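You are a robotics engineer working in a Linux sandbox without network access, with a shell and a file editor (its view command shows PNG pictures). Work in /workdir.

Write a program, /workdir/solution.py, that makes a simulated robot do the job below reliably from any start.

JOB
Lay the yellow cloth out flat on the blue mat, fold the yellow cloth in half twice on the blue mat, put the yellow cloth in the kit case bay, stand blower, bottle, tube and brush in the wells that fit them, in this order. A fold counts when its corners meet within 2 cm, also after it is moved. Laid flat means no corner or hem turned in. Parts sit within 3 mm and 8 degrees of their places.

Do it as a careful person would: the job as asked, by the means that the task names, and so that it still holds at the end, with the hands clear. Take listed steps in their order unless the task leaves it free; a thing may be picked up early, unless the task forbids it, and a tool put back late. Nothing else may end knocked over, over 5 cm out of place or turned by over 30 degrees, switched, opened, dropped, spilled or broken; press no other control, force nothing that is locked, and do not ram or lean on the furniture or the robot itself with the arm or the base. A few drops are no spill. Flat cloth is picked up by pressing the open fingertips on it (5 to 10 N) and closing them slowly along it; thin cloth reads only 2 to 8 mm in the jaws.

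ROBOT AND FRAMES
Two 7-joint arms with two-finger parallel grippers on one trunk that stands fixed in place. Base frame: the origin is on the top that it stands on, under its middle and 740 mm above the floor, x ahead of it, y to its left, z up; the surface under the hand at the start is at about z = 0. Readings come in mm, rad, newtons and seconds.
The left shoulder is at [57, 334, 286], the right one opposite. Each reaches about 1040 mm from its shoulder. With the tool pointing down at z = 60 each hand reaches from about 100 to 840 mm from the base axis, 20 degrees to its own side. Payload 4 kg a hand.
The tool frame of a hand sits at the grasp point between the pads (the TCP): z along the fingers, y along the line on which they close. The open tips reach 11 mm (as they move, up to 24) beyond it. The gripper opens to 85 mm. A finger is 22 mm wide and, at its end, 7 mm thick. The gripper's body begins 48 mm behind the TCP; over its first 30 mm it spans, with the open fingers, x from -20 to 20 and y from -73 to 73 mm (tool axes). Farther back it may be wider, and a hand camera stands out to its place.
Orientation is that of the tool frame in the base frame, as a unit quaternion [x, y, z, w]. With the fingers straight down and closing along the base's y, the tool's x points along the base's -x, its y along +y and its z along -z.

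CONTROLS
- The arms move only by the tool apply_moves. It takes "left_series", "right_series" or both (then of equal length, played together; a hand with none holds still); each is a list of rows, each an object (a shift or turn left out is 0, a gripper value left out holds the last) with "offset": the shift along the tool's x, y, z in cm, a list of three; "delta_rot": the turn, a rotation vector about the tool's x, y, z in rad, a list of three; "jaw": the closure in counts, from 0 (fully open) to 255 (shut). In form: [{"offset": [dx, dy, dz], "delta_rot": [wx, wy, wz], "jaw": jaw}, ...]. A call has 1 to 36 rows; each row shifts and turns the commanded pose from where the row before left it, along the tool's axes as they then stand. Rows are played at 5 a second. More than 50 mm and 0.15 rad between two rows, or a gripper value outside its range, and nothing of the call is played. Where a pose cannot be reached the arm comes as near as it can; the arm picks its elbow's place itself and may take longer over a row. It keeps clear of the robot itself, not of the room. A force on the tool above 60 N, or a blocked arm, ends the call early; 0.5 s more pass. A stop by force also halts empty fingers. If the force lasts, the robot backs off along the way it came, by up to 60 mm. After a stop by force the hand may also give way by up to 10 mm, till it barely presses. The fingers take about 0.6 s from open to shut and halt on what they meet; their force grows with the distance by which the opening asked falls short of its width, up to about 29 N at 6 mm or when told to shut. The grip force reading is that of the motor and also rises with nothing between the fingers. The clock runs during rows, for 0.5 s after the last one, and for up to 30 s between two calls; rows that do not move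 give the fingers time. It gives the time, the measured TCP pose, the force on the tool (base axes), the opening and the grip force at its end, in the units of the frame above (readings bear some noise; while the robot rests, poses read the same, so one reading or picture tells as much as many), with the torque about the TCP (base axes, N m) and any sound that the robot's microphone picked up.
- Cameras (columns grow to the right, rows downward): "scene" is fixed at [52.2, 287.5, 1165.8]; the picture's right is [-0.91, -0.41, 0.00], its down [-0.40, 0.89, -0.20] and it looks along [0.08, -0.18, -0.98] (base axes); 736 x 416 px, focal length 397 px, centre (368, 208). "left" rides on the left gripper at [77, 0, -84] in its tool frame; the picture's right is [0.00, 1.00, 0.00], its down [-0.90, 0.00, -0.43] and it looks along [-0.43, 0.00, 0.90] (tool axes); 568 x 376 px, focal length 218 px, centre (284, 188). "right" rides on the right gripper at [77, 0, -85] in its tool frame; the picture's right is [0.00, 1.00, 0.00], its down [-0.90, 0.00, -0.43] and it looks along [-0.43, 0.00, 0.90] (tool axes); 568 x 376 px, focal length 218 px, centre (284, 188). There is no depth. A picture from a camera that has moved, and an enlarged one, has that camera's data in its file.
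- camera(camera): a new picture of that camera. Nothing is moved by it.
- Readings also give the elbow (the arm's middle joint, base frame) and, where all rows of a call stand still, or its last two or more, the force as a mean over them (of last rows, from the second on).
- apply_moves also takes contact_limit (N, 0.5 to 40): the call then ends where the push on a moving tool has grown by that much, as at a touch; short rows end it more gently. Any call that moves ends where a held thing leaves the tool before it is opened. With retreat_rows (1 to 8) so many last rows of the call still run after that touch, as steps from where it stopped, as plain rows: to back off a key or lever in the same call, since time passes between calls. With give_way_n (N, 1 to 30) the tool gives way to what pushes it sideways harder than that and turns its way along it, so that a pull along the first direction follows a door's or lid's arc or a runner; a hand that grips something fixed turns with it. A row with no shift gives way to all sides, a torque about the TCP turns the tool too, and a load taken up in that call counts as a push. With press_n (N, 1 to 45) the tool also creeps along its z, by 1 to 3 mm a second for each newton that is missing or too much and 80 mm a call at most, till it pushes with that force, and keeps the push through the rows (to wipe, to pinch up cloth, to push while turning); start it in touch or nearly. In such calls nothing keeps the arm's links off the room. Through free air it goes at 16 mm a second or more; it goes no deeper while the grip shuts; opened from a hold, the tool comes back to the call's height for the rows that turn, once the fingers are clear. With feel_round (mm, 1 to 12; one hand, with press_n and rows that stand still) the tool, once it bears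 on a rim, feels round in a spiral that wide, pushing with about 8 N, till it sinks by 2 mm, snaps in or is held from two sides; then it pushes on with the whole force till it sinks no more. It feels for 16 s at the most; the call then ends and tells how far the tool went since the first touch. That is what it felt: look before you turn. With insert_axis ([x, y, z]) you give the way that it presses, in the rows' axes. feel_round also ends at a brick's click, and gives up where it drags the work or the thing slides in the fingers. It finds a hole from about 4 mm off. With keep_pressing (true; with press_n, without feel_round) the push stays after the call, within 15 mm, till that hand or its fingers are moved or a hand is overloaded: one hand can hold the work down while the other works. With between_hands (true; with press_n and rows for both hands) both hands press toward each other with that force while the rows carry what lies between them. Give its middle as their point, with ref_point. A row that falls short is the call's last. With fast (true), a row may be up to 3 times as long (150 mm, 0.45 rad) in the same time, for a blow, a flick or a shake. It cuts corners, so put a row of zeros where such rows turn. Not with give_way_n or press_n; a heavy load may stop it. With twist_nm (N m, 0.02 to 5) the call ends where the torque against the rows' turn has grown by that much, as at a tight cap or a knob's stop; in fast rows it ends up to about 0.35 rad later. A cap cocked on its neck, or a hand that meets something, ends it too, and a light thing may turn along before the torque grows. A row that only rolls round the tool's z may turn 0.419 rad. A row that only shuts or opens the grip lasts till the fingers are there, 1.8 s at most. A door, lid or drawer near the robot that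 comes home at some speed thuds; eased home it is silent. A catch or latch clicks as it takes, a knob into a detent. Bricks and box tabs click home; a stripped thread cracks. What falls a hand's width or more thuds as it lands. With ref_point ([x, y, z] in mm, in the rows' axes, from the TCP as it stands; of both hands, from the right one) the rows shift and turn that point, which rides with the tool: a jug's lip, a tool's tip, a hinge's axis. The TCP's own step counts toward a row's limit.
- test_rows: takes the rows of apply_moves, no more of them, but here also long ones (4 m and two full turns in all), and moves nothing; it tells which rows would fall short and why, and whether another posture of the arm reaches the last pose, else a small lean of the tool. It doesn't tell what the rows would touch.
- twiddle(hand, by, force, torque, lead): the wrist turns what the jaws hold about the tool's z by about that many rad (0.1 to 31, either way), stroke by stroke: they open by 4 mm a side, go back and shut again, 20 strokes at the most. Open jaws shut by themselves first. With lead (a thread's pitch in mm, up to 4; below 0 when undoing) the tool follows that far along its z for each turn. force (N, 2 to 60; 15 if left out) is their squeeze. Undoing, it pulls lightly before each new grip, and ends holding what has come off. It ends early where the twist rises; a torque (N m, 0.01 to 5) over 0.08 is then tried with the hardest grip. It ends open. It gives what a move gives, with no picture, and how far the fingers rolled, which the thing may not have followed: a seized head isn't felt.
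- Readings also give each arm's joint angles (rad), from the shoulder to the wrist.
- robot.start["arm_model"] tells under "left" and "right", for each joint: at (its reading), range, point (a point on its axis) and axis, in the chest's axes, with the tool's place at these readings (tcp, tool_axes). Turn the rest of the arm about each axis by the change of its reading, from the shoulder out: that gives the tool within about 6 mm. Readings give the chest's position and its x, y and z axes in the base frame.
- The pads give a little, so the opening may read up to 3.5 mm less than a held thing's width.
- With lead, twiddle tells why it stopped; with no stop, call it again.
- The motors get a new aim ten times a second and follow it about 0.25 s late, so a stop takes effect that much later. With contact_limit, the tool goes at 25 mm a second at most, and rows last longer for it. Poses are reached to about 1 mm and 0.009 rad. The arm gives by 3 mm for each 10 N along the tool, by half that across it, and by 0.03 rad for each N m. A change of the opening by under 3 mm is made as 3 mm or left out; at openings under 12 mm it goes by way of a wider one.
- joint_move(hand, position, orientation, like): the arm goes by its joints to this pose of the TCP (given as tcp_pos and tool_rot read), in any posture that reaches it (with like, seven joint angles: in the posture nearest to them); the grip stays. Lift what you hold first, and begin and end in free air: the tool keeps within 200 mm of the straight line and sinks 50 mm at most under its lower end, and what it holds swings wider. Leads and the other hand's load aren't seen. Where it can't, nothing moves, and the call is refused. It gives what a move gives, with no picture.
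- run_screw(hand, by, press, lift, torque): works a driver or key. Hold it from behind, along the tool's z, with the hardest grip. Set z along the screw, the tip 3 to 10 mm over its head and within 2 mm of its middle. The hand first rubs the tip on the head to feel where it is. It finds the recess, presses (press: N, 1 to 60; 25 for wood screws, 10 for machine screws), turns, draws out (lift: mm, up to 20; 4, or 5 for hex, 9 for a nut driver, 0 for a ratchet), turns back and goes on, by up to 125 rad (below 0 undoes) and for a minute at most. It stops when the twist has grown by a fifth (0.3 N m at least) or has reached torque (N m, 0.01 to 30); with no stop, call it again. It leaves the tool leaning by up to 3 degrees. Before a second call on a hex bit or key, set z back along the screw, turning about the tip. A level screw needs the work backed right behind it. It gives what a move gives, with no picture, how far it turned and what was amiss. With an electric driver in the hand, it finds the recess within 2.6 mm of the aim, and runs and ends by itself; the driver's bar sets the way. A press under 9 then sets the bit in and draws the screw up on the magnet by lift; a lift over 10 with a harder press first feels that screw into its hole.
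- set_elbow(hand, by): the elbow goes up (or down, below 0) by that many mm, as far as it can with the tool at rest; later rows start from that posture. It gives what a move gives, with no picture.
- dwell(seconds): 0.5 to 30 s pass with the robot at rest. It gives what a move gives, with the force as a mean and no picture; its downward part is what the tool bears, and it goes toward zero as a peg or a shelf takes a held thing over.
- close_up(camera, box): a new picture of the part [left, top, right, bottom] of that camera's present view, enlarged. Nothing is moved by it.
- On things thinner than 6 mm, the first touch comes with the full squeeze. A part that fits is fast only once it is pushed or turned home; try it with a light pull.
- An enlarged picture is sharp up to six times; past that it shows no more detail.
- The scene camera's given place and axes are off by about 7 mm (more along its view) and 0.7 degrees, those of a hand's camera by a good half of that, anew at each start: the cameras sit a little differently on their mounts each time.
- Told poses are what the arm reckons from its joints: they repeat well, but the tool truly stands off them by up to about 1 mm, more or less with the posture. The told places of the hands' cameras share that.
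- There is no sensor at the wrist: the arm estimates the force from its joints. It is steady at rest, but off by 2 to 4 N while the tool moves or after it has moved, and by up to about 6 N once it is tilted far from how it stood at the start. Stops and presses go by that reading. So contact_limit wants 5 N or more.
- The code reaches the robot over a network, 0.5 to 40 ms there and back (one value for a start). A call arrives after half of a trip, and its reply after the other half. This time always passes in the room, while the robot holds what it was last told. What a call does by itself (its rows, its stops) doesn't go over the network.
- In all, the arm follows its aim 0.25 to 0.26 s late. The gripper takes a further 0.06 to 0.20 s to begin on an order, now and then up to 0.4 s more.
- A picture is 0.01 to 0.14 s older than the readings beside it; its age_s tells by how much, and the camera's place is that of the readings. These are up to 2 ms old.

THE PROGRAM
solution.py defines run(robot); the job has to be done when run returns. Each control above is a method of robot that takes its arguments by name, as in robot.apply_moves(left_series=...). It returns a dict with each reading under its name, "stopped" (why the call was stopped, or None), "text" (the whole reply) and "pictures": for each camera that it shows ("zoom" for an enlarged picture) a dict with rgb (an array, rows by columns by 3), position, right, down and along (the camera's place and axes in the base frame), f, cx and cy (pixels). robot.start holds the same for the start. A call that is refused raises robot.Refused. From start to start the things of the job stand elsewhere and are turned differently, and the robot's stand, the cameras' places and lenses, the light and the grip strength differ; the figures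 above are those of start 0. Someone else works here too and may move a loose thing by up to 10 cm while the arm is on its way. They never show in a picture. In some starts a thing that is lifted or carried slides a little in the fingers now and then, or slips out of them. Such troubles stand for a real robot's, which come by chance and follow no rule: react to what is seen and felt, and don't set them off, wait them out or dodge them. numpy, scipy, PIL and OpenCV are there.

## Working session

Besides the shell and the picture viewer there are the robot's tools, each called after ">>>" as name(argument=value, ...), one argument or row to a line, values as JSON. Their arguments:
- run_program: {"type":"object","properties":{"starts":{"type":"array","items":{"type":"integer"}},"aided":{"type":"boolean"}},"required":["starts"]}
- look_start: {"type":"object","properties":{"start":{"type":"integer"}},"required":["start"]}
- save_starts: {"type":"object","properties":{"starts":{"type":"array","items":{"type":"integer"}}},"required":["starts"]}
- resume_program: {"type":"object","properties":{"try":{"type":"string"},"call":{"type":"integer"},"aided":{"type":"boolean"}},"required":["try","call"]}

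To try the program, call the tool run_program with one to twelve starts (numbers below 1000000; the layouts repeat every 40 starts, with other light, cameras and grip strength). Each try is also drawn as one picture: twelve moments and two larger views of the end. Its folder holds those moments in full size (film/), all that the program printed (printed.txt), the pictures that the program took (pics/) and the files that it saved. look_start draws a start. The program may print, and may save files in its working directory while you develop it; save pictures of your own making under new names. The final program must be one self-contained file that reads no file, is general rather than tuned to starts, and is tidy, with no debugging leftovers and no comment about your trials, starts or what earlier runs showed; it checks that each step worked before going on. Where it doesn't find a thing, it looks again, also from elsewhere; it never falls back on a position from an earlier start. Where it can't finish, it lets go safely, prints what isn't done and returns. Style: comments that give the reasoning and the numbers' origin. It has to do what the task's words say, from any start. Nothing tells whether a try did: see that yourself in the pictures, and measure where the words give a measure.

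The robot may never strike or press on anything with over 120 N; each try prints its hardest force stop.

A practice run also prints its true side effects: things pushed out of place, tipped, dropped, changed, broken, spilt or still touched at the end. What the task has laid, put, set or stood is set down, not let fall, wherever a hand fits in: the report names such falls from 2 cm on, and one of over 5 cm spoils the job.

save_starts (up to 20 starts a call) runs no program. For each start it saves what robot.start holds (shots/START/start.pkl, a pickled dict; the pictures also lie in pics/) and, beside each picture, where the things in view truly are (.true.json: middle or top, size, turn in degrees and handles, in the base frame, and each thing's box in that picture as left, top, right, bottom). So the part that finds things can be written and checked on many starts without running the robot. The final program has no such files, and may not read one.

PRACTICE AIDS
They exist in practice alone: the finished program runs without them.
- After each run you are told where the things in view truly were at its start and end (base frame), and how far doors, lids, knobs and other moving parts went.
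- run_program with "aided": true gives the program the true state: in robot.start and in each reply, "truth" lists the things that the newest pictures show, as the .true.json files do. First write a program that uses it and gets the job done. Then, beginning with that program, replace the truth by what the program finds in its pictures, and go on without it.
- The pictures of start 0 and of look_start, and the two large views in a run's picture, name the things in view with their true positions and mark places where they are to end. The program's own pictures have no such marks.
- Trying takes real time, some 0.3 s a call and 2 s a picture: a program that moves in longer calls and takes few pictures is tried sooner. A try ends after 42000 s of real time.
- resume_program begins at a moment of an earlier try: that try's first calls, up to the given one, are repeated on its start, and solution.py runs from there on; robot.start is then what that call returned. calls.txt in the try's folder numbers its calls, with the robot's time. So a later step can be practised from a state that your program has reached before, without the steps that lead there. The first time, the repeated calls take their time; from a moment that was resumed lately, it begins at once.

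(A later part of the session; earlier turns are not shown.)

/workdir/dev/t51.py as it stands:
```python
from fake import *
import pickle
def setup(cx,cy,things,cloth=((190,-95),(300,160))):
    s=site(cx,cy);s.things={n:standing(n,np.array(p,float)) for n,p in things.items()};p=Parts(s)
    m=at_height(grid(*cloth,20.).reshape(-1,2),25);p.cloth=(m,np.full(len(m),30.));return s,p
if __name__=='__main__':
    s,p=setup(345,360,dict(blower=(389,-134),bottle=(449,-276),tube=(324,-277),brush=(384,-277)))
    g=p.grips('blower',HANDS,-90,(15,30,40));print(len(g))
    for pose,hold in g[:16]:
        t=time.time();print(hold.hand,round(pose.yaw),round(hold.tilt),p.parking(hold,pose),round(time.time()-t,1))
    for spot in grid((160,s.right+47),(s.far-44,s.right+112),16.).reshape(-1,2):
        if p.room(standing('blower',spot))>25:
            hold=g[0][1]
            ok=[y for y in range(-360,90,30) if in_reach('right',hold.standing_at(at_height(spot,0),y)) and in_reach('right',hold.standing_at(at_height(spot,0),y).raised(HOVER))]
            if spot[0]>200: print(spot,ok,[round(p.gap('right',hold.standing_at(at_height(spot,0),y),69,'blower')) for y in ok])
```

```bash
cd /workdir/dev; sed -n 420,900p cloth.py
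```

```text
            return (min(corner.before.length, corner.after.length, 50) - abs(corner.angle - 78) - 3 * corner.gap
                    + self.random.uniform(0, 20))

        pinches = filter(None, map(self.corner_pinch, sorted(outline.corners, key=looks, reverse=True)))
        for pose, opening in itertools.islice(pinches, 3):
            log('corner', R0(pose.pos), opening, R0(pose.lean), R0(np.sort(np.linalg.norm(SPY.corners()[:, :2] - pose.pos[:2], axis=1))) if SPY.truth else '')
            self.site.unwind(20)
            self.site.travel({"left": pose.raised(70), "right": ASIDE["right"]}, opening)
            if self.pinch({"left": pose}, opening)["left"] > EMPTY:
                self.arms.go(Step({"left": pose.raised(150)}, speed=120))
                return
            self.unpinch({"left": pose}, opening)
        raise Trouble("no corner of the cloth could be pinched up")

    def scan(self):
        """Hangs the cloth from the left hand and turns it before the right one's camera."""
        yaws = HANG_YAWS if self.arms.aim["left"].yaw < HANG_YAWS.mean() else HANG_YAWS[::-1]
        self.arms.go(Step({"left": tips_at(HANG, yaws[0], 0), "right": WATCH}, {"right": JAW_MAX}, speed=150), Step(rows=8))
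        if self.arms.winding("right") > 15:
            self.arms.unwind("right")
        views = {}
        for yaw in yaws:
            self.arms.go(Step({"left": tips_at(HANG, yaw, 0)}, rows=5), Step(rows=3))
            views[yaw] = self.site.eyes.look("right", box_round(HANG, 100, HANG[2] - 430, HANG[2] - 130))
        if DEBUG: dump_scan(HANG, views)
        return Drape(HANG, views)

    def snatch(self, tip):
        """Turns this tip of the hanging cloth toward the right hand, which takes it. Returns the spot, or None."""
        yaw = HANG_YAWS.mean() + np.clip(wrap(-62 - tip.facing - HANG_YAWS.mean()), -150, 150)
        facing = np.clip(wrap(tip.facing + yaw), -70, -45)
        spot = HANG + turned(tip.point - 16 * unit(tip.point), yaw) - at_height(18 * heading(facing), 0)
        pose = tilted(spot, facing, 70)
        ready, there = (pose.moved(-back * pose.axes[:, 2]) for back in (100, tip_reach(0)))
        if not (in_reach("right", ready) and self.has_room("right", there, 56)):
            log('no reach', R0(spot), round(facing))
            return None
        turn_rows = int(abs(yaw - self.arms.aim["left"].yaw) / 6) + 1
        self.arms.go(Step({"left": tips_at(HANG, yaw, 0), "right": ready}, {"right": 56}, rows=turn_rows), Step(rows=10))
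        self.arms.go(Step({"right": there}, speed=80), Step(jaws={"right": 0}, rows=4), Step(rows=1))
        log('snatch', round(tip.distance), round(tip.seen, 1), round(np.linalg.norm(tip.point[:2])), R0(spot), round(facing), self.arms.width("right"))
        if self.arms.width("right") > EMPTY:
            return spot
        self.arms.go(Step(jaws={"right": 56}, rows=2), Step({"right": ready}))
        return None

    def lay_from_air(self, spot):
        """Swings the line between the two grips level, and trails the cloth onto the mat toward the
        robot. The grips stay crumpled, but the hem that hung lowest comes to lie free and straight."""
        span = np.linalg.norm(spot - HANG) - 4
        far, y = self.site.far, self.middle[1] - 10
        yaws = {"left": 90 if self.arms.aim["left"].yaw < 180 else 255, "right": -90}
        way = [{hand: eased(hand, holding([far + dx, y + SIDE[hand] * span / 2, z], yaws[hand], (0, 0))) for hand in HANDS}
               for dx, z in ((30, 335), (-35, 270), (-165, 140), (-285, 25), (-315, 10))]
        now, first, swing = dict(self.arms.aim), unit(HANG - spot), []
        for share in np.linspace(0, 1, 7)[1:]:
            line = span * unit((1 - share) * first + share * np.array([0, 1, 0]))
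            upper = HANG + [share, share, share ** 2] * ([far + 30, y + span / 2, 335] - HANG)
            poses = {hand: now[hand].toward(way[0][hand], share) for hand in HANDS}
            swing.append({hand: holding(point, pose.yaw, pose.lean)
                          for (hand, pose), point in zip(poses.items(), (upper, upper - line))})
        self.arms.go(*(Step(poses, speed=150) for poses in swing), Step(rows=5))
        log('level', round(span), [self.arms.width(h) for h in HANDS])
        if DEBUG: SPY.peek()
        self.arms.go(*(Step(poses, speed=140) for poses in way[1:]),
                     Step(shifted(way[-1], z=6), dict.fromkeys(HANDS, 36), rows=3), Step(rows=2),
                     Step(shifted(way[-1], z=90), speed=150))

    def flatten(self, outline):
        """Held at both ends of a hem, the cloth falls open. A heap shows no hem, so it is first hung
        from one corner, which brings the next ones out along its lower rim."""
        self.swept = outline.area > OPEN and not self.swept and (any([self.sweep(ear) for ear in outline.ears])
                                                                 or not outline.ears and self.smooth(outline))
        if self.swept:
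            return
        self.spreads += 1
        if self.spreads <= (8 if outline.area > 0.8 * CLOTH ** 2 else 3):
            if self.spread(outline) or outline.area > 0.9 * CLOTH ** 2 and self.spreads < 4:
                return
        self.spreads = 0
        self.take_corner(outline)
        tips = sorted((tip for tip in self.scan().tips if 200 < tip.distance < 345), key=lambda tip: -tip.promise)
        log('tips', R0([(t.distance, t.promise) for t in tips[:4]]))
        for tip in tips[:3]:
            spot = self.snatch(tip)
            if spot is not None:
                self.lay_from_air(spot)
                return
        raise Trouble("no second corner of the hanging cloth could be taken")

    # ------------------------------------------------------------ folding and stowing

    def crease_way(self, outline, across):
        """The way to lift the cloth by the middles of the side that faces across and of the opposite one, and to trail it
        down toward the case, which is then not in the way. The strip is to lie midway between the shoulders, along x,
        with its far end overhanging the table."""
        sides, hang = [outline.side(across), outline.side(across + 180)], CLOTH / 2 + 8
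        line = sides[0].middle - sides[1].middle
        end, ways = np.array([self.brink + OVERHANG[STRIP] - CLOTH / 2 - 3, CLOTH / 4 - 14]), []
        for lead in bearing(line) + np.array([90, -90]):
            marks, swing = [CreaseMark(side.middle - LOOP / 2 * heading(lead), side.inward, 36) for side in sides], wrap(90 - lead)
            points = np.array([mark.point for mark in marks])
            start = points.mean(axis=0)
            up, top = np.array([end[0], min(start[1], -30), hang + CASE_TOP]), at_height(end - (0, 240), hang + CASE_TOP)
            stations = [points, points + 0.6 * hang * UP]
            stations += [up + share * (top - up) + turned(points - start, share * swing) for share in np.linspace(0, 1, int(abs(swing) / 25) + 3)]
            stations += [at_height(end - (0, back), z) + turned(points - start, swing)
                         for back, z in ((240, hang), (240 - 0.3 * hang, 0.76 * hang), (30, 25), (8, 8), (0, 1.6))]
            if abs(swing) < 125:
                ways.append(self.pair_way(marks, stations))
        return cheapest(ways)

    def fold_once(self, outline):
        """Lifted along its middle, the cloth hangs with its halves face to face, and is trailed down so.
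        Its corners aren't touched, so they stay flat. Returns whether the hands could take it."""
        for way in sorted(filter(None, (self.crease_way(outline, across) for across in (0, 90))), key=lambda way: way.cost):
            path, _ = self.take(outline, way) or (None, None)
            if path:
                self.arms.go(*(Step(poses, speed=130) for poses in path[:-5]), Step(rows=4),
                             *(Step(poses, speed=speed) for poses, speed in zip(path[-5:], (100, 110, 140, 70, 40))))
                if DEBUG: both(self.site, 'laid', [])
                # The ridge stands up between the fingers. The rear ones tip it over by its top, since at its foot they would drag the strip.
                self.arms.go(Step(shifted(path[-1], (0, 9), 1.5), dict.fromkeys(HANDS, 22), rows=3), Step(rows=1),
                             *(Step(shifted(path[-1], (0, ahead), z), speed=35) for ahead, z in ((7, 8), (20, 8), (31, 3), (31, 15))),
                             Step(shifted(path[-1], (0, 31), 80)))
                return True
        return False

    def corner_seen(self, hand, guess):
        """Where that hand's camera shows the far corner on its side; None unless near guess."""
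        ahead, aside = heading(0), SIDE[hand] * heading(90)
        view = self.site.eyes.look(hand, box_round(guess, 70, 0, 5))
        steps, lanes = np.arange(50, -50, -0.5), np.arange(-8, 9, 4)[:, None, None]

        def yellow(spots):
            return view.sample(view.colours["yellow"], at_height(spots, 2)) > 0.5

        def first_yellow(start, way):
            return np.median(steps[np.argmax(yellow(start + lanes * left_of(way) + steps[:, None] * way), axis=1)])

        out = first_yellow(guess - 55 * aside, ahead)
        over = first_yellow(guess + (out - 20) * ahead, aside)
        out = first_yellow(guess + (over - 20) * aside, ahead)
        corner = guess + out * ahead + over * aside
        log('corner', hand, R0(corner))
        if DEBUG: keep_view(view, guess, ahead, aside)
        return corner if max(abs(out), abs(over)) < 49 and yellow(corner[None] - 10 * (ahead + aside)).all() else None

    def end_seen(self, guesses):
        """Both corners of the far end; None unless it lies straight and has its whole width."""
        seen = {hand: self.corner_seen(hand, guesses[hand]) for hand in HANDS}
        if any(corner is None for corner in seen.values()):
            return None
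        line = seen["left"] - seen["right"]
        return seen if abs((line - guesses["left"] + guesses["right"])[1]) < 18 and abs(line[0]) < 27 else None

    def faces_brink(self, end):
        """Whether this end of the folded cloth lies so that both hands can take it at the table's far edge."""
        return abs(wrap(bearing(-end.inward))) < 12 and end.length < NARROW and abs(end.middle[1]) < 90

    def drag_to_brink(self, end):
        """A strip buckles when it is pushed lengthwise. So it is drawn by a ridge of its top layer, and the crease takes the other along."""
        start = abreast(end.middle + 80 * end.inward, end.length - 30, 0, 0, wrap(bearing(-end.inward)))
        there = abreast((self.brink + self.overhang - 80, end.middle[1]), end.length - 30, 0, 0)
        self.site.travel(shifted(start, z=70), 34)
        held = min(self.pinch(start, 34).values()) > EMPTY
        if held:
            self.arms.go(Step(shifted(there, z=5), speed=40), Step(rows=1))
        self.unpinch(there if held else start, 34)
        if DEBUG: both(self.site, 'dragged', [])
        if not held:
            raise Trouble("the strip wasn't pinched up")

    def push_to_brink(self, end, crease):
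        """A packet is short enough to be pushed by its crease, with the sides of the open fingers. The crease gives by
        up to 10 mm, so it may take a second push, and a packet that lies askew is pushed with the fingers askew the other way."""
        lack, lie = self.brink + self.overhang - end.middle[0], wrap(bearing(crease.inward))
        by, last = lack + np.clip(0.7 * lack, 0, 3 * self.tries), lie - 2 * wrap(bearing(-end.inward) - 2)

        def behind(gap, z, turn):
            return {"left": Pose(at_height(crease.middle - (gap + HALF_FINGER, 0), z + tip_reach(JAW_MAX)), 180 + turn)}

        self.site.travel({"right": ASIDE["right"], **behind(20, 70, lie)})
        self.arms.go(Step(behind(20, 12, lie), speed=100), Step(behind(20, 1.5, lie), speed=30), Step(behind(-by, 1.5, last), speed=35),
                     Step(rows=1), Step(behind(8 - by, 1.5, last), speed=40), Step(behind(8 - by, 80, last)))
        if DEBUG: both(self.site, 'pushed', ['left'])

    def short_of_brink(self, end):
        """The first crease holds the layers together on the left. On the right, the lowest may end 8 short of the outline."""
        return min(end.start[0] - self.overhang + 4.5, end.end[0] - 8) < self.brink

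    def left_behind(self, hand):
        """Whether a layer still lies on the table's edge, under the end that this hand has lifted."""
        middle, half = np.array([self.brink, tips_of(self.arms.aim[hand])[1]]), np.array([RIM, HALF_FINGER])
        spots = at_height(grid(middle - half, middle + half, 1.0), 2)
        view = self.site.eyes.look(hand, box_round(middle, 30, 0, 5))
        log('behind', hand, round(float(view.sample(view.colours["yellow"], spots).mean()), 2))
        return view.sample(view.colours["yellow"], spots).mean() > 0.25

    def take_overhang(self, end, onward):
        """A pinch from above takes only the top layer, and leaves the hem bent. So the end that overhangs the table is
        taken by its faces: the far fingers lift it from below, and the near ones shut on it. onward gives the poses
        that are to follow, for the hands' span. Returns the y of their middle, that span and each grip's depth."""
        y, span = end.middle[1], end.length - 2 * HALF_FINGER

        def under(out, z, opening=JAW_MAX):
            return opened_back(abreast((self.brink + out, y), span, z, 30), opening)

        if not self.get_ready(under(32, 70), JAW_MAX, [under(32, -26), under(4, -3)] + onward(span)):
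            raise Trouble("the hands can't carry the cloth from the table's edge")
        seen = self.end_seen({hand: np.array([self.brink + self.overhang, y + SIDE[hand] * end.length / 2]) for hand in HANDS})
        if DEBUG: both(self.site, 'ready')
        if seen is None or min(corner[0] for corner in seen.values()) < self.brink + self.overhang / 3:
            raise Trouble("the cloth's end doesn't overhang the table")
        y, span = (seen["left"][1] + seen["right"][1]) / 2, seen["left"][1] - seen["right"][1] - 2 * HALF_FINGER
        # The end sticks to the far pad, which rises along its arc about the table's edge. A stiff crease would slip back under
        # that fingertip, so it stays below the top till the near one is just over the cloth; then the near one keeps its height.
        shutting = [Step(under(3.5, 6 - min(opening, 18) / 2, opening), dict.fromkeys(HANDS, opening))
                    for opening in (70, 55, 42, 30, 23, 18, 13, 8, 4, 0)]
        self.arms.go(Step(under(32, -26), speed=90), Step(under(7, -26), speed=40), Step(under(3.5, -3), speed=30),
                     Step(rows=1), *shutting, Step(rows=2), Step(abreast((self.brink - 2, y), span - 2, 30, 26), speed=60), Step(rows=2))
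        if DEBUG: both(self.site, 'shut', [])
        if any(self.arms.width(hand) < EMPTY or self.left_behind(hand) for hand in HANDS):
            self.arms.go(Step(under(2, 7, 0), speed=40), Step(under(2, 5, 30), dict.fromkeys(HANDS, 30), rows=3),
                         Step(under(38, 5, 30), speed=40), Step(under(38, 70, 30)))
            self.tries += 1  # each lift draws the cloth further over the edge, so it gets few of them
            raise Trouble("not all layers of the cloth's end were taken")
        return y, span - 2, {hand: max(seen[hand][0] - self.brink, self.overhang - 3) + 6 for hand in HANDS}  # the far finger draws some in as it rises

    def stroke(self, edge, span, turn=0.0):
        """The end that was held stays bent up. So the fingertips stroke it down toward its edge, whose middle is given."""
        way = [abreast(edge - short * heading(turn), span, self.floor(edge) + z, 5, turn) for short, z in ((42, 60), (38, 20), (12, 7), (12, 60))]
        self.arms.go(Step(way[0], dict.fromkeys(HANDS, AJAR), rows=4), Step(way[1], speed=80), Step(way[2], speed=35), Step(rows=2),
                     Step(shifted(way[2], z=12), speed=40), Step(way[3]))
        if DEBUG: both(self.site, 'stroked', [])

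    def land(self, span, depths, seen):
        """Brings the held end down on the lower one, whose corners were seen. The arch may drag those along, so the
        hands look again before they come down. The far fingers then lie between the halves, and are drawn out level."""
        def follow(stations, speed):
            y = (seen["left"][1] + seen["right"][1]) / 2
            path = [{hand: abreast((seen[hand][0] - depths[hand] - short, y), span, z, lean)[hand] for hand in HANDS}
                    for short, z, lean in stations]
            self.arms.go(*(Step(poses, speed=speed) for poses in path), Step(rows=2))
            return path[-1]

        log('depths', R0(list(depths.values())))
        follow(ARCH[:3], 80)
        for _ in range(3):
            if DEBUG: both(self.site, 'close', [])
            before, seen = seen, self.end_seen(seen) or seen
            if max(seen[hand][0] - before[hand][0] for hand in HANDS) < 3:
                break
            follow(ARCH[2:3], 40)
        poses = opened_back(follow(ARCH[3:], 50), 18)
        if DEBUG: both(self.site, 'landed', [])
        out = max(depths.values()) + 3
        self.arms.go(Step(poses, dict.fromkeys(HANDS, 18), rows=3), Step(rows=1), Step(shifted(poses, (out, 0)), speed=35),
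                     Step(shifted(poses, (out + 20, 0), 30), speed=60), Step(shifted(poses, (out + 20, 0), 70)))
        if DEBUG: both(self.site, 'released', [])
        self.stroke((seen["left"] + seen["right"]) / 2, span)

    def fold_again(self, outline):
        """Hangs the strip from its far end, trails half of it down, and brings the held end back onto the lower one.
        The strip is drawn in over the table's edge like a tablecloth, which keeps its lower end straight."""
        end, home = outline.side(0), self.site.far - 16

        def trailing(span):
            return [abreast((home - gone, 0), span, z, 0) for gone, z in ((-78, CLOTH + 3), (-78, 170), (-13, 140), (TRAIL, 120))]

        if self.short_of_brink(end):
            self.drag_to_brink(end)
        y, span, depths = self.take_overhang(end, trailing)
        self.arms.go(Step(abreast((self.brink - 5, y), span, 60, 20), speed=80), Step(abreast((self.brink - 10, y), span, 200, 5), speed=130),
                     Step(abreast((self.brink - 10, y), span, CLOTH + 3, 0), speed=130))
        planned = {hand: np.array([home, SIDE[hand] * (span / 2 + HALF_FINGER + 1)]) for hand in HANDS}
        first, *others = trailing(span)
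        for _ in range(3):
            self.arms.go(Step(first, speed=130), Step(rows=5), *(Step(poses, speed=100) for poses in others), Step(rows=3))
            if DEBUG: both(self.site, 'half')
            seen = self.end_seen(planned)
            more = seen and max(corner[0] - home for corner in seen.values())
            if seen and more > 8:
                self.arms.go(Step(shifted(self.arms.aim, (-more, 0)), speed=60), Step(rows=2))
                seen = self.end_seen(planned)
            if seen and min(corner[0] - home for corner in seen.values()) > -28:  # else the hem is tucked in
                return self.land(span, depths, seen)
        raise Trouble("the lower half didn't come to lie straight")

    def stow(self, outline):
        """Takes the packet by its free ends, which keeps the corners together, and trails it into the bay, crease
        first. That comes 17 from the bay's near wall, which leaves the fingers room at the far one."""
        end, turn = outline.side(0), self.site.case.turn
        ahead, grip = heading(turn), self.site.case.place(BAY_MIDDLE + (15 - BAY_HALF[0] + CLOTH / 2 - self.overhang, 0))

        def laying(span):
            return [abreast((self.brink - 70, end.middle[1]), span, 195, 0), abreast(grip - 140 * ahead, span, 195, 0, turn)] + [
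                abreast(grip - back * ahead, span, CASE_FLOOR + z, lean, turn)
                for back, z, lean in ((140, 151, 0), (95, 111, 4), (30, 38, 12), (0, 9, 15))]

        if self.short_of_brink(end):
            return self.push_to_brink(end, outline.side(180))
        y, span, depths = self.take_overhang(end, laying)
        path = laying(span)
        self.arms.go(Step(abreast((self.brink - 5, y), span, 50, 20), speed=70), Step(abreast((self.brink - 30, y), span, 130, 8), speed=100),
                     *(Step(poses, speed=120) for poses in path[:2]), Step(rows=4),
                     *(Step(poses, speed=speed) for poses, speed in zip(path[2:], (80, 90, 90, 50))), Step(rows=2))
        if DEBUG: both(self.site, 'laid', [])
        poses = shifted(path[-1], 9 * ahead, tip_reach(18) - tip_reach(0))
        self.arms.go(Step(poses, dict.fromkeys(HANDS, 18), rows=3), Step(rows=1), Step(shifted(poses, 12 * ahead, 6), speed=30),
                     Step({hand: eased(hand, pose) for hand, pose in shifted(poses, 22 * ahead, 70).items()}, speed=60))
        if DEBUG: both(self.site, 'released', [])
        self.stroke(grip + np.mean(list(depths.values())) * ahead, span, turn)

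    def advance(self, outline):
        """The next step for a cloth in this stage. If it lies wrong for that, or the step keeps failing, it is laid out anew."""
        if self.stage == FLAT and (self.tries < 3 and self.smooth(outline) or self.tries < 5 and self.fold_once(outline)):
            return
        if self.stage in (STRIP, PACKET) and self.tries <= (3 if self.stage == STRIP else 5) and self.faces_brink(outline.side(0)):
            (self.fold_again if self.stage == STRIP else self.stow)(outline)
        else:
            self.stage = HEAP
            self.flatten(outline)

    def recover(self):
        """After a step that failed: lowers what is still held onto the mat, and frees the hands."""
        arms = self.arms
        holders = [hand for hand in HANDS if arms.jaw[hand] < 5 and arms.width(hand) > EMPTY]
        if holders:
            hand, idle = holders[0], OTHER[holders[0]]
            arms.move(Step(jaws={idle: 40}, rows=3), Step({idle: arms.aim[idle].raised(50)}, speed=100))
            arms.move(Step({idle: ASIDE[idle]}))
            # It is first lifted clear of the table's edge, over which it would pull itself down.
            yaw, (x, y) = SIDE[hand] * np.clip(SIDE[hand] * arms.aim[hand].yaw, 45, 240), self.middle
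            for point in ((x + 40, y, HANG[2]), (x + 110, y, 400), (x - 110, y, 25)):
                step = Step({hand: eased(hand, holding(point, yaw, (0, 0)))}, speed=130)
                if arms.move(step) and arms.winding(hand) > 30 and arms.aim[hand].pos[2] > CRUISE:
                    arms.unwind(hand)
                    arms.move(step)
        self.site.withdraw()

    def finish(self):
        for _ in range(ROUNDS):
            if self.arms.readings["clock"] > PATIENCE:
                break
            try:
                outline = self.look()
                stage = self.stage_of(outline)
                self.stage, self.tries = stage, self.tries + 1 if stage == self.stage else 1
                log('STAGE', self.stage, SPY.cloth(), SPY.spreadof())
                if DEBUG: SPY.stages.append(self.stage); SPY.check_stop(self)
                if self.stage == STOWED:
                    return
                self.advance(outline)
            except Trouble as trouble:
                print("Trying again:", trouble)
                self.recover()
        raise Trouble("the cloth didn't come to lie as it should")
```

```bash
cd /workdir/dev; cat core.py; cat head.py; cat survey.py
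```

```text
from dataclasses import dataclass, replace
from functools import cached_property, partial
import itertools
import re

import cv2
import numpy as np
from scipy import ndimage
from scipy.optimize import least_squares
from scipy.spatial.distance import cdist
from scipy.spatial.transform import Rotation

# Lengths are in mm and angles in degrees, in the base frame, unless a name says otherwise.

HANDS = ("left", "right")
SIDE = {"left": 1, "right": -1}
OTHER = {"left": "right", "right": "left"}
UP = np.array([0.0, 0.0, 1.0])
TOOL_DOWN = np.diag([-1.0, 1.0, -1.0])
JAW_MAX, HALF_FINGER = 85.0, 11.0
ROW_S, ROW_RAD, CALL_ROWS = 0.2, 0.14, 36  # apply_moves' row time and limits, the turn with a margin
FULL_SPEED = 240.0                         # mm/s: 48 of the 50 mm allowed in a row

# From arm_model: the wrist lies 310 behind the TCP; with these links and the elbow's
# stop at 145 degrees it can be 243 to 735 from the shoulder. A margin is kept at both ends.
SHOULDER = {hand: np.array([60.0, 330.0 * SIDE[hand], 286.0]) for hand in HANDS}
UPPER_ARM, FOREARM, WRIST_BACK = 421.0, 314.0, 310.0
WRIST_NEAR, WRIST_FAR = 256.0, 712.0
WRIST_BEND, WRIST_ROLL = 110.0, 165.0  # the last two joints stop at 117 and 175


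class Trouble(Exception):
    """A step did not work; the message says what was seen or felt."""


def unit(vector):
    return np.asarray(vector, float) / max(np.linalg.norm(vector), 1e-9)


def heading(angle):
    return np.array([np.cos(np.radians(angle)), np.sin(np.radians(angle))])


def bearing(vector):
    return float(np.degrees(np.arctan2(vector[1], vector[0])))


def wrap(angle):
    return (angle + 180.0) % 360.0 - 180.0


def left_of(vector):
    return np.array([-vector[1], vector[0]])


def at_height(xy, z):
    xy = np.asarray(xy, float)[..., :2]
    return np.concatenate([xy, np.full(xy.shape[:-1] + (1,), float(z))], axis=-1)


def tip_reach(opening):
    """How far the tips stand beyond the TCP: an arc through the stated 11 (open) and 24 (shut)."""
    return 24.4 - 57.0 + np.sqrt(57.0 ** 2 - (opening / 2 - 5.0) ** 2)


# ---------------------------------------------------------------- moving the arms


@dataclass(frozen=True, eq=False)
class Pose:
    """A hand's pose. At yaw 0 it closes along y, with its camera toward the robot; yaw is not
    wrapped, so that a turn never crosses the wrist's stop. lean points where the wrist leans to."""
    pos: np.ndarray
    yaw: float
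    lean: np.ndarray = (0.0, 0.0)

    def __post_init__(self):
        object.__setattr__(self, "pos", np.array(self.pos, float))
        object.__setattr__(self, "lean", np.array(self.lean, float))

    @cached_property
    def axes(self):
        lean = Rotation.from_rotvec([-self.lean[1], self.lean[0], 0.0], degrees=True)
        return (lean * Rotation.from_euler("z", self.yaw, degrees=True)).as_matrix() @ TOOL_DOWN

    @property
    def wrist(self):
        return self.pos - WRIST_BACK * self.axes[:, 2]

    def moved(self, shift):
        return replace(self, pos=self.pos + shift)

    def raised(self, by):
        return self.moved([0.0, 0.0, by])

    def toward(self, other, share):
        return Pose(self.pos + share * (other.pos - self.pos), self.yaw + share * (other.yaw - self.yaw),
                    self.lean + share * (other.lean - self.lean))


def tilted(pos, yaw, tilt):
    """A pose tilted about the closing line, with the camera on the upper side."""
    return Pose(pos, yaw, tilt * heading(yaw))


def middle_yaw(hand, pose):
    """The yaw at which the last joint is at zero: the camera then faces away from the shoulder."""
    return bearing(pose.wrist - SHOULDER[hand]) + 180.0 * SIDE[hand]


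def unwound(hand, pose):
    """The same pose, its yaw counted within the wrist's range."""
    middle = middle_yaw(hand, pose)
    return replace(pose, yaw=middle + wrap(pose.yaw - middle))


def forearm(hand, pose):
    """The direction from the elbow, in its highest place, to the wrist."""
    reach = pose.wrist - SHOULDER[hand]
    span = np.linalg.norm(reach)
    share = np.clip((span ** 2 + FOREARM ** 2 - UPPER_ARM ** 2) / (2 * span * FOREARM), -1, 1)
    return share * reach / span - np.sqrt(1 - share ** 2) * unit(UP - reach * reach[2] / span ** 2)


def plain_posture(hand, pose):
    """The seven joint angles at which the arm takes this pose within one upright plane."""
    azimuth, lower, tool = bearing(pose.wrist - SHOULDER[hand]), forearm(hand, pose), pose.axes[:, 2]
    upper, hinge = unit(pose.wrist - FOREARM * lower - SHOULDER[hand]), at_height(heading(azimuth + 90), 0)

    def angle(first, second, axis):
        return np.degrees(np.arctan2(np.linalg.det([first, second, axis]), first @ second))

    bend, roll = unit(np.cross(lower, tool)), middle_yaw(hand, pose) - pose.yaw
    roll += wrap(angle(bend, -pose.axes[:, 1], tool) - roll)
    return np.array([-SIDE[hand] * azimuth, angle(UP, upper, hinge), 0, angle(upper, lower, hinge),
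                     SIDE[hand] * angle(hinge, bend, lower), angle(lower, tool, bend), SIDE[hand] * roll])


def in_reach(hand, pose, roll=WRIST_ROLL):
    """Whether the arm takes this pose in its plain posture, with all joints well within their ranges."""
    return (WRIST_NEAR < np.linalg.norm(pose.wrist - SHOULDER[hand]) < WRIST_FAR
            and bool(np.all(np.abs(plain_posture(hand, pose)[5:]) < (WRIST_BEND, roll))))


def row_between(old, new):
    return {"offset": (old.axes.T @ (new.pos - old.pos) / 10).tolist(),
            "delta_rot": Rotation.from_matrix(old.axes.T @ new.axes).as_rotvec().tolist()}


def hand_balls(pose, opening):
    """The hand and wrist as balls (middles, radii), measured in the other hand's pictures."""
    finger = [(x, side * (opening / 2 + 3.5), tip_reach(opening) - back, 5.5)
              for x in (-6, 6) for back in (5.5, 15, 25, 35) for side in (-1, 1)]
    links = [(0, side * y, z, radius) for side in (-1, 1)
             for y, z, radius in ((opening / 2 + 14, -20, 17), (opening / 4 + 30, -45, 21), (46, -68, 23))]
    body = [(0, 0, -70, 32), (0, 0, -110, 42), (82, 0, -98, 22), (50, 0, -100, 24), (-34, 0, -98, 27),
            (52, 25, -148, 33), (52, -25, -148, 33)] + [(0, 0, z, 52) for z in range(-160, -320, -50)]
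    balls = np.array(finger + links + body, float)
    return pose.pos + balls[:, :3] @ pose.axes.T, balls[:, 3]


def gap_between(first, second):
    """The least gap between two sets of balls."""
    return float(np.min(cdist(first[0], second[0]) - first[1][:, None] - second[1]))


def hands_gap(poses, opening):
    """The gap between the hands. The robot itself holds their points 178 behind the TCP about 131 apart."""
    wrists = [poses[hand].pos - 178 * poses[hand].axes[:, 2] for hand in HANDS]
    return min(np.linalg.norm(wrists[0] - wrists[1]) - 133,
               gap_between(*(hand_balls(poses[hand], opening) for hand in HANDS)))


def arms_gap(poses):
    """The gap between the forearms, which the robot keeps about 140 apart."""
    left, right = (poses[hand].wrist - np.linspace(0, FOREARM, 9)[:, None] * forearm(hand, poses[hand]) for hand in HANDS)
    return cdist(left, right).min() - 140


def along_way(first, last, pitch=40.0):
    """Both hands' poses along a straight stretch, about pitch mm (or half as many degrees) apart."""
    length = max(max(np.linalg.norm(last[hand].pos - first[hand].pos), 2 * abs(last[hand].yaw - first[hand].yaw))
                 for hand in last)
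    return [{**first, **{hand: first[hand].toward(last[hand], share) for hand in last}}
            for share in np.linspace(0, 1, int(length / pitch) + 2)[1:]]


@dataclass
class Step:
    """One straight stretch for one or both hands; the jaws go evenly to their new opening."""
    poses: dict = None
    jaws: dict = None
    speed: float = FULL_SPEED
    rows: int = 1


class Arms:
    """Turns absolute poses into apply_moves' relative rows and keeps the newest readings."""

    def __init__(self, robot):
        self.robot = robot
        self.readings = dict(robot.start)
        self.aim, self.jaw = {}, {}
        for hand in HANDS:
            self.aim[hand] = self.first_pose(hand)
            self.jaw[hand] = self.width(hand)

    def first_pose(self, hand):
        pose = self.measured(hand, 0.0)
        last_joint = np.degrees(self.readings[hand + "_joint angles"][6])
        return self.measured(hand, middle_yaw(hand, pose) - SIDE[hand] * last_joint)

    def measured(self, hand, near_yaw):
        axes = Rotation.from_quat(self.readings[hand + "_tool_rot"]).as_matrix()
        back = -axes[:, 2]
        lean = unit(back[:2]) * np.degrees(np.arctan2(np.linalg.norm(back[:2]), back[2]))
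        upright = Rotation.from_rotvec([lean[1], -lean[0], 0.0], degrees=True).as_matrix() @ axes
        yaw = near_yaw + wrap(bearing(-upright[:, 0]) - near_yaw)
        return Pose(self.readings[hand + "_tcp_pos"], yaw, lean)

    def pose(self, hand):
        return self.measured(hand, self.aim[hand].yaw)

    def width(self, hand):
        return self.readings[hand + "_width"]

    def force(self, hand):
        return np.array(self.readings[hand + "_ft_force"], float)

    def winding(self, hand):
        """How far the first and third joints have wound away from the plain posture."""
        off = np.degrees(self.readings[hand + "_joint angles"]) - plain_posture(hand, self.pose(hand))
        return np.abs(off[[0, 2]]).max()

    def unwind(self, hand):
        """Brings the arm back to its plain posture, if it can. The hand ends where it began."""
        pose = self.pose(hand)
        log('unwind', hand, round(self.winding(hand)))
        try:
            self.readings.update(self.robot.joint_move(
                hand=hand, position=pose.pos.tolist(), orientation=Rotation.from_matrix(pose.axes).as_quat().tolist(),
                like=np.radians(plain_posture(hand, pose)).tolist()))
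        except self.robot.Refused as refusal:
            print("The arm keeps its posture:", refusal)
        self.aim[hand] = self.pose(hand)

    def rows_for(self, steps, hands):
        """The rows of these steps, each with the aims and openings that it leads to."""
        aim, jaw, rows = dict(self.aim), dict(self.jaw), []
        for step in steps:
            first, first_jaw = dict(aim), dict(jaw)
            goal, count = {**aim, **(step.poses or {})}, step.rows
            for hand in hands:
                shift = np.linalg.norm(goal[hand].pos - aim[hand].pos)
                marks = [aim[hand].toward(goal[hand], share).axes for share in np.linspace(0, 1, 5)]
                turn = 4 * max(Rotation.from_matrix(a.T @ b).magnitude() for a, b in zip(marks, marks[1:]))
                count = max(count, int(np.ceil(shift / (step.speed * ROW_S))), int(np.ceil(turn / ROW_RAD)))
            for share in np.arange(1, count + 1) / count:
                row = {}
                for hand in hands:
                    new = first[hand].toward(goal[hand], share)
                    row[hand], aim[hand] = row_between(aim[hand], new), new
                    if hand in (step.jaws or {}):
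                        jaw[hand] = first_jaw[hand] + share * (step.jaws[hand] - first_jaw[hand])
                        row[hand]["jaw"] = int(np.clip(round(255 * (1 - jaw[hand] / JAW_MAX)), 0, 255))
                rows.append((row, dict(aim), dict(jaw)))
        return rows

    def move(self, *steps, **options):
        """Plays the steps. Returns why they ended early, or None."""
        hands = [hand for hand in HANDS if any(hand in {**(s.poses or {}), **(s.jaws or {})} for s in steps)]
        rows = self.rows_for(steps, hands)
        for first in range(0, len(rows), CALL_ROWS):
            part = rows[first:first + CALL_ROWS]
            series = {hand + "_series": [row[hand] for row, *_ in part] for hand in hands}
            try:
                reply = self.robot.apply_moves(**series, **options)
            except self.robot.Refused as refusal:
                return str(refusal)
            self.readings.update(reply)
            short = next((line for line in reply["text"].splitlines() if "out of reach" in line), None)
            cause = reply["stopped"] or short
            last = re.search(r"row (\d+)", reply["text"]) if cause else None
            _, self.aim, self.jaw = part[min(int(last.group(1)), len(part)) - 1 if last else -1]
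            # Rows add to the robot's own aim, which it resets at a stop or at a joint's end. The readings
            # show that aim, except while the tool presses on something or the hands are held apart.
            apart = hands_gap(self.aim, max(self.jaw.values())) > 0
            for hand in hands:
                seen, aim = self.pose(hand), self.aim[hand]
                astray = (np.linalg.norm(seen.lean - aim.lean) > 1.5
                          or np.linalg.norm(seen.pos - aim.pos) > 1.5 and seen.pos[2] > 75)
                if DEBUG and not cause and (np.linalg.norm(seen.pos - aim.pos) > 4 or np.linalg.norm(seen.lean - aim.lean) > 1): log('OFF', hand, apart, R0(seen.pos - aim.pos, 1), R0(seen.lean - aim.lean, 1))
                if cause or "press_n" in options or astray and apart:
                    self.aim[hand] = seen
            if cause:
                return cause
        return None

    def go(self, *steps, **options):
        """Plays steps that have to run to their end."""
        cause = self.move(*steps, **options)
        if cause:
            raise Trouble(f"a move ended early: {cause}")

    def settle(self, *steps):
        """Plays steps that end in free air and rests there, so that pictures and readings agree."""
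        self.go(*steps, Step(rows=2))
        for hand in steps[-1].poses:
            self.aim[hand] = replace(self.aim[hand], pos=self.pose(hand).pos)

    def can_follow(self, way):
        """Asks the robot whether the hands can go through these poses from where they are."""
        aim, series = dict(self.aim), {hand: [] for hand in HANDS if any(hand in poses for poses in way)}
        for poses in way:
            first, goal = dict(aim), {**aim, **poses}
            count = int(max(abs(goal[hand].yaw - aim[hand].yaw) for hand in series) // 60) + 1
            for share, hand in itertools.product(np.arange(1, count + 1) / count, series):
                new = first[hand].toward(goal[hand], share)
                series[hand].append(row_between(aim[hand], new))
                aim[hand] = new
        try:
            text = self.robot.test_rows(**{hand + "_series": rows for hand, rows in series.items()})["text"]
        except self.robot.Refused:
            return False
        return "every row is in reach" in text and "fall short" not in text
"""Packs the kit case: lays the yellow cloth out, folds it twice, puts it into the bay, and stands
the blower, the bottle, the tube and the brush in their wells.

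The hands' cameras are first corrected against the case's wells and the mat's edges. Whatever stands in
the cloth's way is moved to the mat's right edge. Each later step begins with a look, and goes on from
what that shows, so a step that failed, or a thing that was moved or has slipped, is made good.
"""
# ---------------------------------------------------------------- the survey


CRUISE = 190.0  # TCP height at which fingers and camera pass over the tallest thing, the blower (116)
# The mast's foot and the arms' bases, as stacks of balls.
POSTS = (np.array([(x, y, z) for x, y in ((0, 0), (60, 330), (60, -330)) for z in range(0, 200, 30)], float),
         np.repeat([68.0, 55.0, 55.0], 7))


class Site:
    """The robot with what it has learnt of the table: the case, the mat's edges and the cameras' corrections."""

    def __init__(self, robot):
        self.robot = robot
        self.arms = Arms(robot)
        self.eyes = Eyes(robot, self.arms)
        self.case, self.far, self.right = None, None, None
        self.things, self.stood = {}, []  # by name; the names of those that stand in their wells
        if DEBUG: globals()['SITE'] = self

    def others(self, but):
        return [POSTS] + [thing.balls for name, thing in self.things.items() if name != but]

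    def clearance(self, balls, but=None):
        """The least gap between these balls and the case's walls, the robot's posts and the things."""
        middles, radii = balls
        local = self.case.local(middles)
        outside = np.linalg.norm(np.maximum(np.abs(local) - CASE_HALF, 0), axis=1)
        inside = np.maximum(np.min(BAY_HALF - np.abs(local - BAY_MIDDLE), axis=1), 0)
        walls = np.hypot(outside + inside, np.maximum(middles[:, 2] - CASE_TOP, 0))
        return min(np.min(walls - radii), *(gap_between(balls, other) for other in self.others(but)))

    def over_case(self):
        """A pose from which the left camera has all wells in sight, ahead of its fingers."""
        return tilted([370, self.case.centre[1] + 125, 390], 90, 25)

    def follow_case(self, view):
        """Checks in a whole view that the case is where it was, and finds it anew if it isn't."""
        empty = [name for name in WELLS if name not in self.stood] or list(WELLS)[-1:]
        wells = measure_wells(view, self.case, empty)
        if len(wells) < min(len(empty), 2):
            case, match = match_case(view, self.case.turn + np.arange(-32, 33, 2))
            log('case anew', R0(case.centre), case.turn, round(match, 2))
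            if match > 0.45 and np.abs(case.outline() - self.case.outline()).max() > 6:
                self.move_case(fit_case(case, measure_wells(view, case, empty)))

    def move_case(self, case):
        self.case = case
        self.things.update({name: standing(name, case.well(name), CASE_FLOOR) for name in self.stood})

    def lookout(self, y, reaches):
        """Poses from which the cameras look down on the mat from either side of y. Each sees 420 mm
        toward the other and 60 the other way, where its fingers begin. From x = 380 on, the
        upper arms lean forward, away from where the first joint winds."""
        return {hand: tilted([x, y + 195 * SIDE[hand], 380], 70 * SIDE[hand], 25) for hand, x in zip(HANDS, reaches)}

    def way_to(self, goal, opening=JAW_MAX):
        """A way through the air to these poses on which the empty hands keep apart; None if there is none."""
        now = self.arms.aim
        goal = {**now, **goal}
        high = {hand: now[hand].raised(max(CRUISE - now[hand].pos[2], 0)) for hand in HANDS}
        over = {hand: goal[hand].raised(max(CRUISE - goal[hand].pos[2], 0)) for hand in HANDS}

        def apart(poses):
            between = (poses["left"].pos - poses["right"].pos) * [1, 1, 0]
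            shift = unit(between) * max(380 - np.linalg.norm(between), 0) / 2
            return {hand: poses[hand].moved(SIDE[hand] * shift) for hand in HANDS}

        # At the ends of this line, high over the table, each hand can turn any way.
        free = {hand: Pose([420, 230 * SIDE[hand], 330], high[hand].yaw) for hand in HANDS}
        detours = [[], [apart(over)], [apart(high)], [apart(high), apart(over)]]
        detours += [[apart(high), {**apart(high), hand: apart(over)[hand]}, apart(over)] for hand in HANDS]
        detours += [[free, {hand: replace(free[hand], yaw=over[hand].yaw) for hand in HANDS}]]
        widest = max(opening, *self.arms.jaw.values())
        least = min(4, hands_gap(high, widest) - 2, hands_gap(over, widest) - 2)
        for detour in detours:
            way = [high, *detour, over, goal]
            passed = [poses for first, last in zip(way, way[1:-1]) for poses in along_way(first, last)]
            if all(hands_gap(poses, widest) > least for poses in passed) and self.arms.can_follow(way):
                return way
        return None

    def unwind(self, limit):
        """Moves close by a shoulder wind that arm's first joint toward its stop. While it is unwound
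        the hand may sink by 50 mm, so it is first lifted."""
        wound = [hand for hand in HANDS if self.arms.winding(hand) > limit]
        low = {hand: pose.raised(CRUISE + 50 - pose.pos[2]) for hand, pose in self.arms.aim.items() if pose.pos[2] < CRUISE + 45}
        if wound and low:
            self.arms.move(Step(low), Step(rows=1))
        for hand in wound:
            self.arms.unwind(hand)

    def travel(self, goal, opening=JAW_MAX):
        for limit in (50, 12):
            self.unwind(limit)
            way = self.way_to(goal, opening)
            if way:
                self.arms.settle(Step(way[0]), *(Step(poses, dict.fromkeys(HANDS, opening)) for poses in way[1:]))
                return
        raise Trouble("no clear way was found for the hands")

    def withdraw(self):
        """Opens the jaws a little wider than they stand, and lifts the hands straight off the table."""
        self.arms.move(Step(jaws={hand: min(self.arms.width(hand) + 20, JAW_MAX) for hand in HANDS}, rows=4))
        self.arms.move(Step({hand: pose.raised(max(CRUISE - pose.pos[2], 0)) for hand, pose in self.arms.aim.items()}, speed=100))

    def find_case(self):
        for x, y in ((420, 60), (380, 160), (460, -40)):
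            self.travel({hand: tilted([x, y + 140 * SIDE[hand], 330], 30 * SIDE[hand], 25) for hand in HANDS})
            views = [self.eyes.look(camera) for camera in self.eyes.mounts]
            case, match = max((match_case(view) for view in views), key=lambda result: result[1])
            if match > 0.6:
                return case, views
        raise Trouble("the kit case wasn't found")

    def survey(self):
        """Sees the wells and the mat's edges with each hand turned several ways, which shows up the
        errors of its camera's mount: they turn with the hand, and the table doesn't."""
        case, views = self.find_case()
        strip = case.place(STRIP_MIDDLE)

        def over(dx, dy, z, yaw, tilt):
            return tilted(at_height(strip + [dx, dy], z), yaw, tilt)

        views += [self.eyes.look(camera, case.strip_box()) for camera in self.eyes.mounts]
        aside = tilted([430, strip[1] + 200, 400], 90, 25)
        for left, right, near in ((over(60, 60, 230, 75, 25), over(100, -520, 300, -100, 25), "left"),
                                  (over(50, 40, 300, 170, 12), over(100, -480, 300, -175, 15), "left"),
                                  (aside, over(20, -100, 190, -85, 30), "right"),
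                                  (aside, over(70, -100, 190, -25, 10), "right")):
            self.unwind(50)
            self.arms.settle(Step({"left": left, "right": right}))
            views += [self.eyes.look(near, case.strip_box()), self.eyes.look(near)]
            if near == "left":
                views.append(self.eyes.look("right"))
        self.case, self.far, self.right = calibrate(self.eyes, views, case)
        if DEBUG: keep(self)
```

```bash
cd /workdir; ls runs | tail -15; d=$(ls -d runs/064*54* | head -1); grep -n -E "locate|pick|grip|stands|Trying|STAGE|stop" $d/printed.txt | head -60; cd dev; cat fake.py; time python3 t51.py
```

```text
061_start52
062_start46
063_start46
064_start53
064_start54
064_start55
064_start56
064_start57
064_start58
064_start59
064_start62
064_start63
064_start64
064_start65
064_start67
1:stop 825s stages 0001100000000 troubles 6
from off import *
G=code('core','vision','survey','outline','hang','cloth','parts');G['log']=lambda *a:None;G['DEBUG']=False;G['R0']=lambda *a:''
globals().update({k:v for k,v in G.items() if not k.startswith('__')})
import types,time
def site(cx,cy):
    s=Site.__new__(Site);s.case=Case(np.array([cx,cy],float),0);s.far=cx+186;s.right=cy-732;s.things={};s.stood=[]
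    s.arms=types.SimpleNamespace(aim={h:Pose([400,200*SIDE[h],380],90*SIDE[h]) for h in HANDS});return s
def show(w): return None if w is None else (round(w.cost),w.ends['left'],[(round(p.yaw),round(float(p.lean@heading(p.yaw)))) for q in(w.poses[0],w.poses[-1]) for p in q.values()])
def rect(x0,x1,y0,y1):
    P=np.array([[x1,y0],[x1,y1],[x0,y1],[x0,y0]],float)
    return {b:Edge(P[i],P[(i+1)%4]) for i,b in enumerate((0,90,180,270))}
if __name__=='__main__':
  for cx,cy in((345,360),(295,360),(345,260),(295,260)):
    c=Cloth(site(cx,cy));m=c.middle;print('==',cx,cy,m)
    R=rect(m[0]-155,m[0]+155,m[1]-155,m[1]+155)
    for b,out in((0,0),(180,180),(90,0),(90,180),(270,0),(270,180)):
        t=time.time();end=m+155*heading(out);run=min(end[0]-29-NEAR,370) if out==0 else 335
        print('spread',b,out,show(c.trailing_way(R[b],281,end,out,run)),round(time.time()-t,1))
    def fold(R,o,layers):
        start,end=pinch_points(R[o],29),pinch_points(R[(o+180)%360],29,4+3*layers)[::-1]
        t=time.time();print('fold',o,show(c.pair_way([start+s*(end-start)+90*np.sin(np.pi*s)*UP for s in np.linspace(0,1,11)])),round(time.time()-t,1))
    fold(R,180,1)
    R=rect(m[0],m[0]+155,m[1]-155,m[1]+155);fold(R,90,2);fold(R,270,2)
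    for y in(m[1]-150,m[1]):
        R=rect(m[0],m[0]+150,y,y+155);print('stow',show(c.trailing_way(R[0],133,c.site.case.place(BAY_MIDDLE+[75,0]),0,135)))
61
right -90 30 None 0.1
right -75 30 None 0.1
right -105 30 None 0.1
right -60 30 None 0.1
right -45 30 None 0.1
right -30 30 None 0.1
right -75 40 None 0.1
right -15 30 None 0.1
right -60 40 None 0.1
right 0 30 None 0.1
right -45 40 None 0.1
right -195 30 None 0.1
right -30 40 None 0.1
right -210 30 None 0.1
right -15 40 None 0.1
right -225 30 None 0.1
[ 208. -325.] [] []
[ 208. -309.] [] []
[ 208. -293.] [] []
[ 208. -277.] [] []
[ 208. -261.] [] []
[ 224. -325.] [] []
[ 224. -309.] [] []
[ 224. -293.] [] []
[ 224. -277.] [] []
[ 224. -261.] [] []
[ 240. -325.] [] []
[ 240. -309.] [] []
[ 240. -293.] [] []
[ 240. -277.] [] []
[ 240. -261.] [] []
[ 256. -325.] [] []
[ 256. -309.] [] []
[ 256. -293.] [] []
[ 256. -277.] [] []
[ 256. -261.] [] []
[ 272. -325.] [] []
[ 272. -309.] [] []
real	0m2.708s
user	0m2.825s
sys	0m0.060s
```

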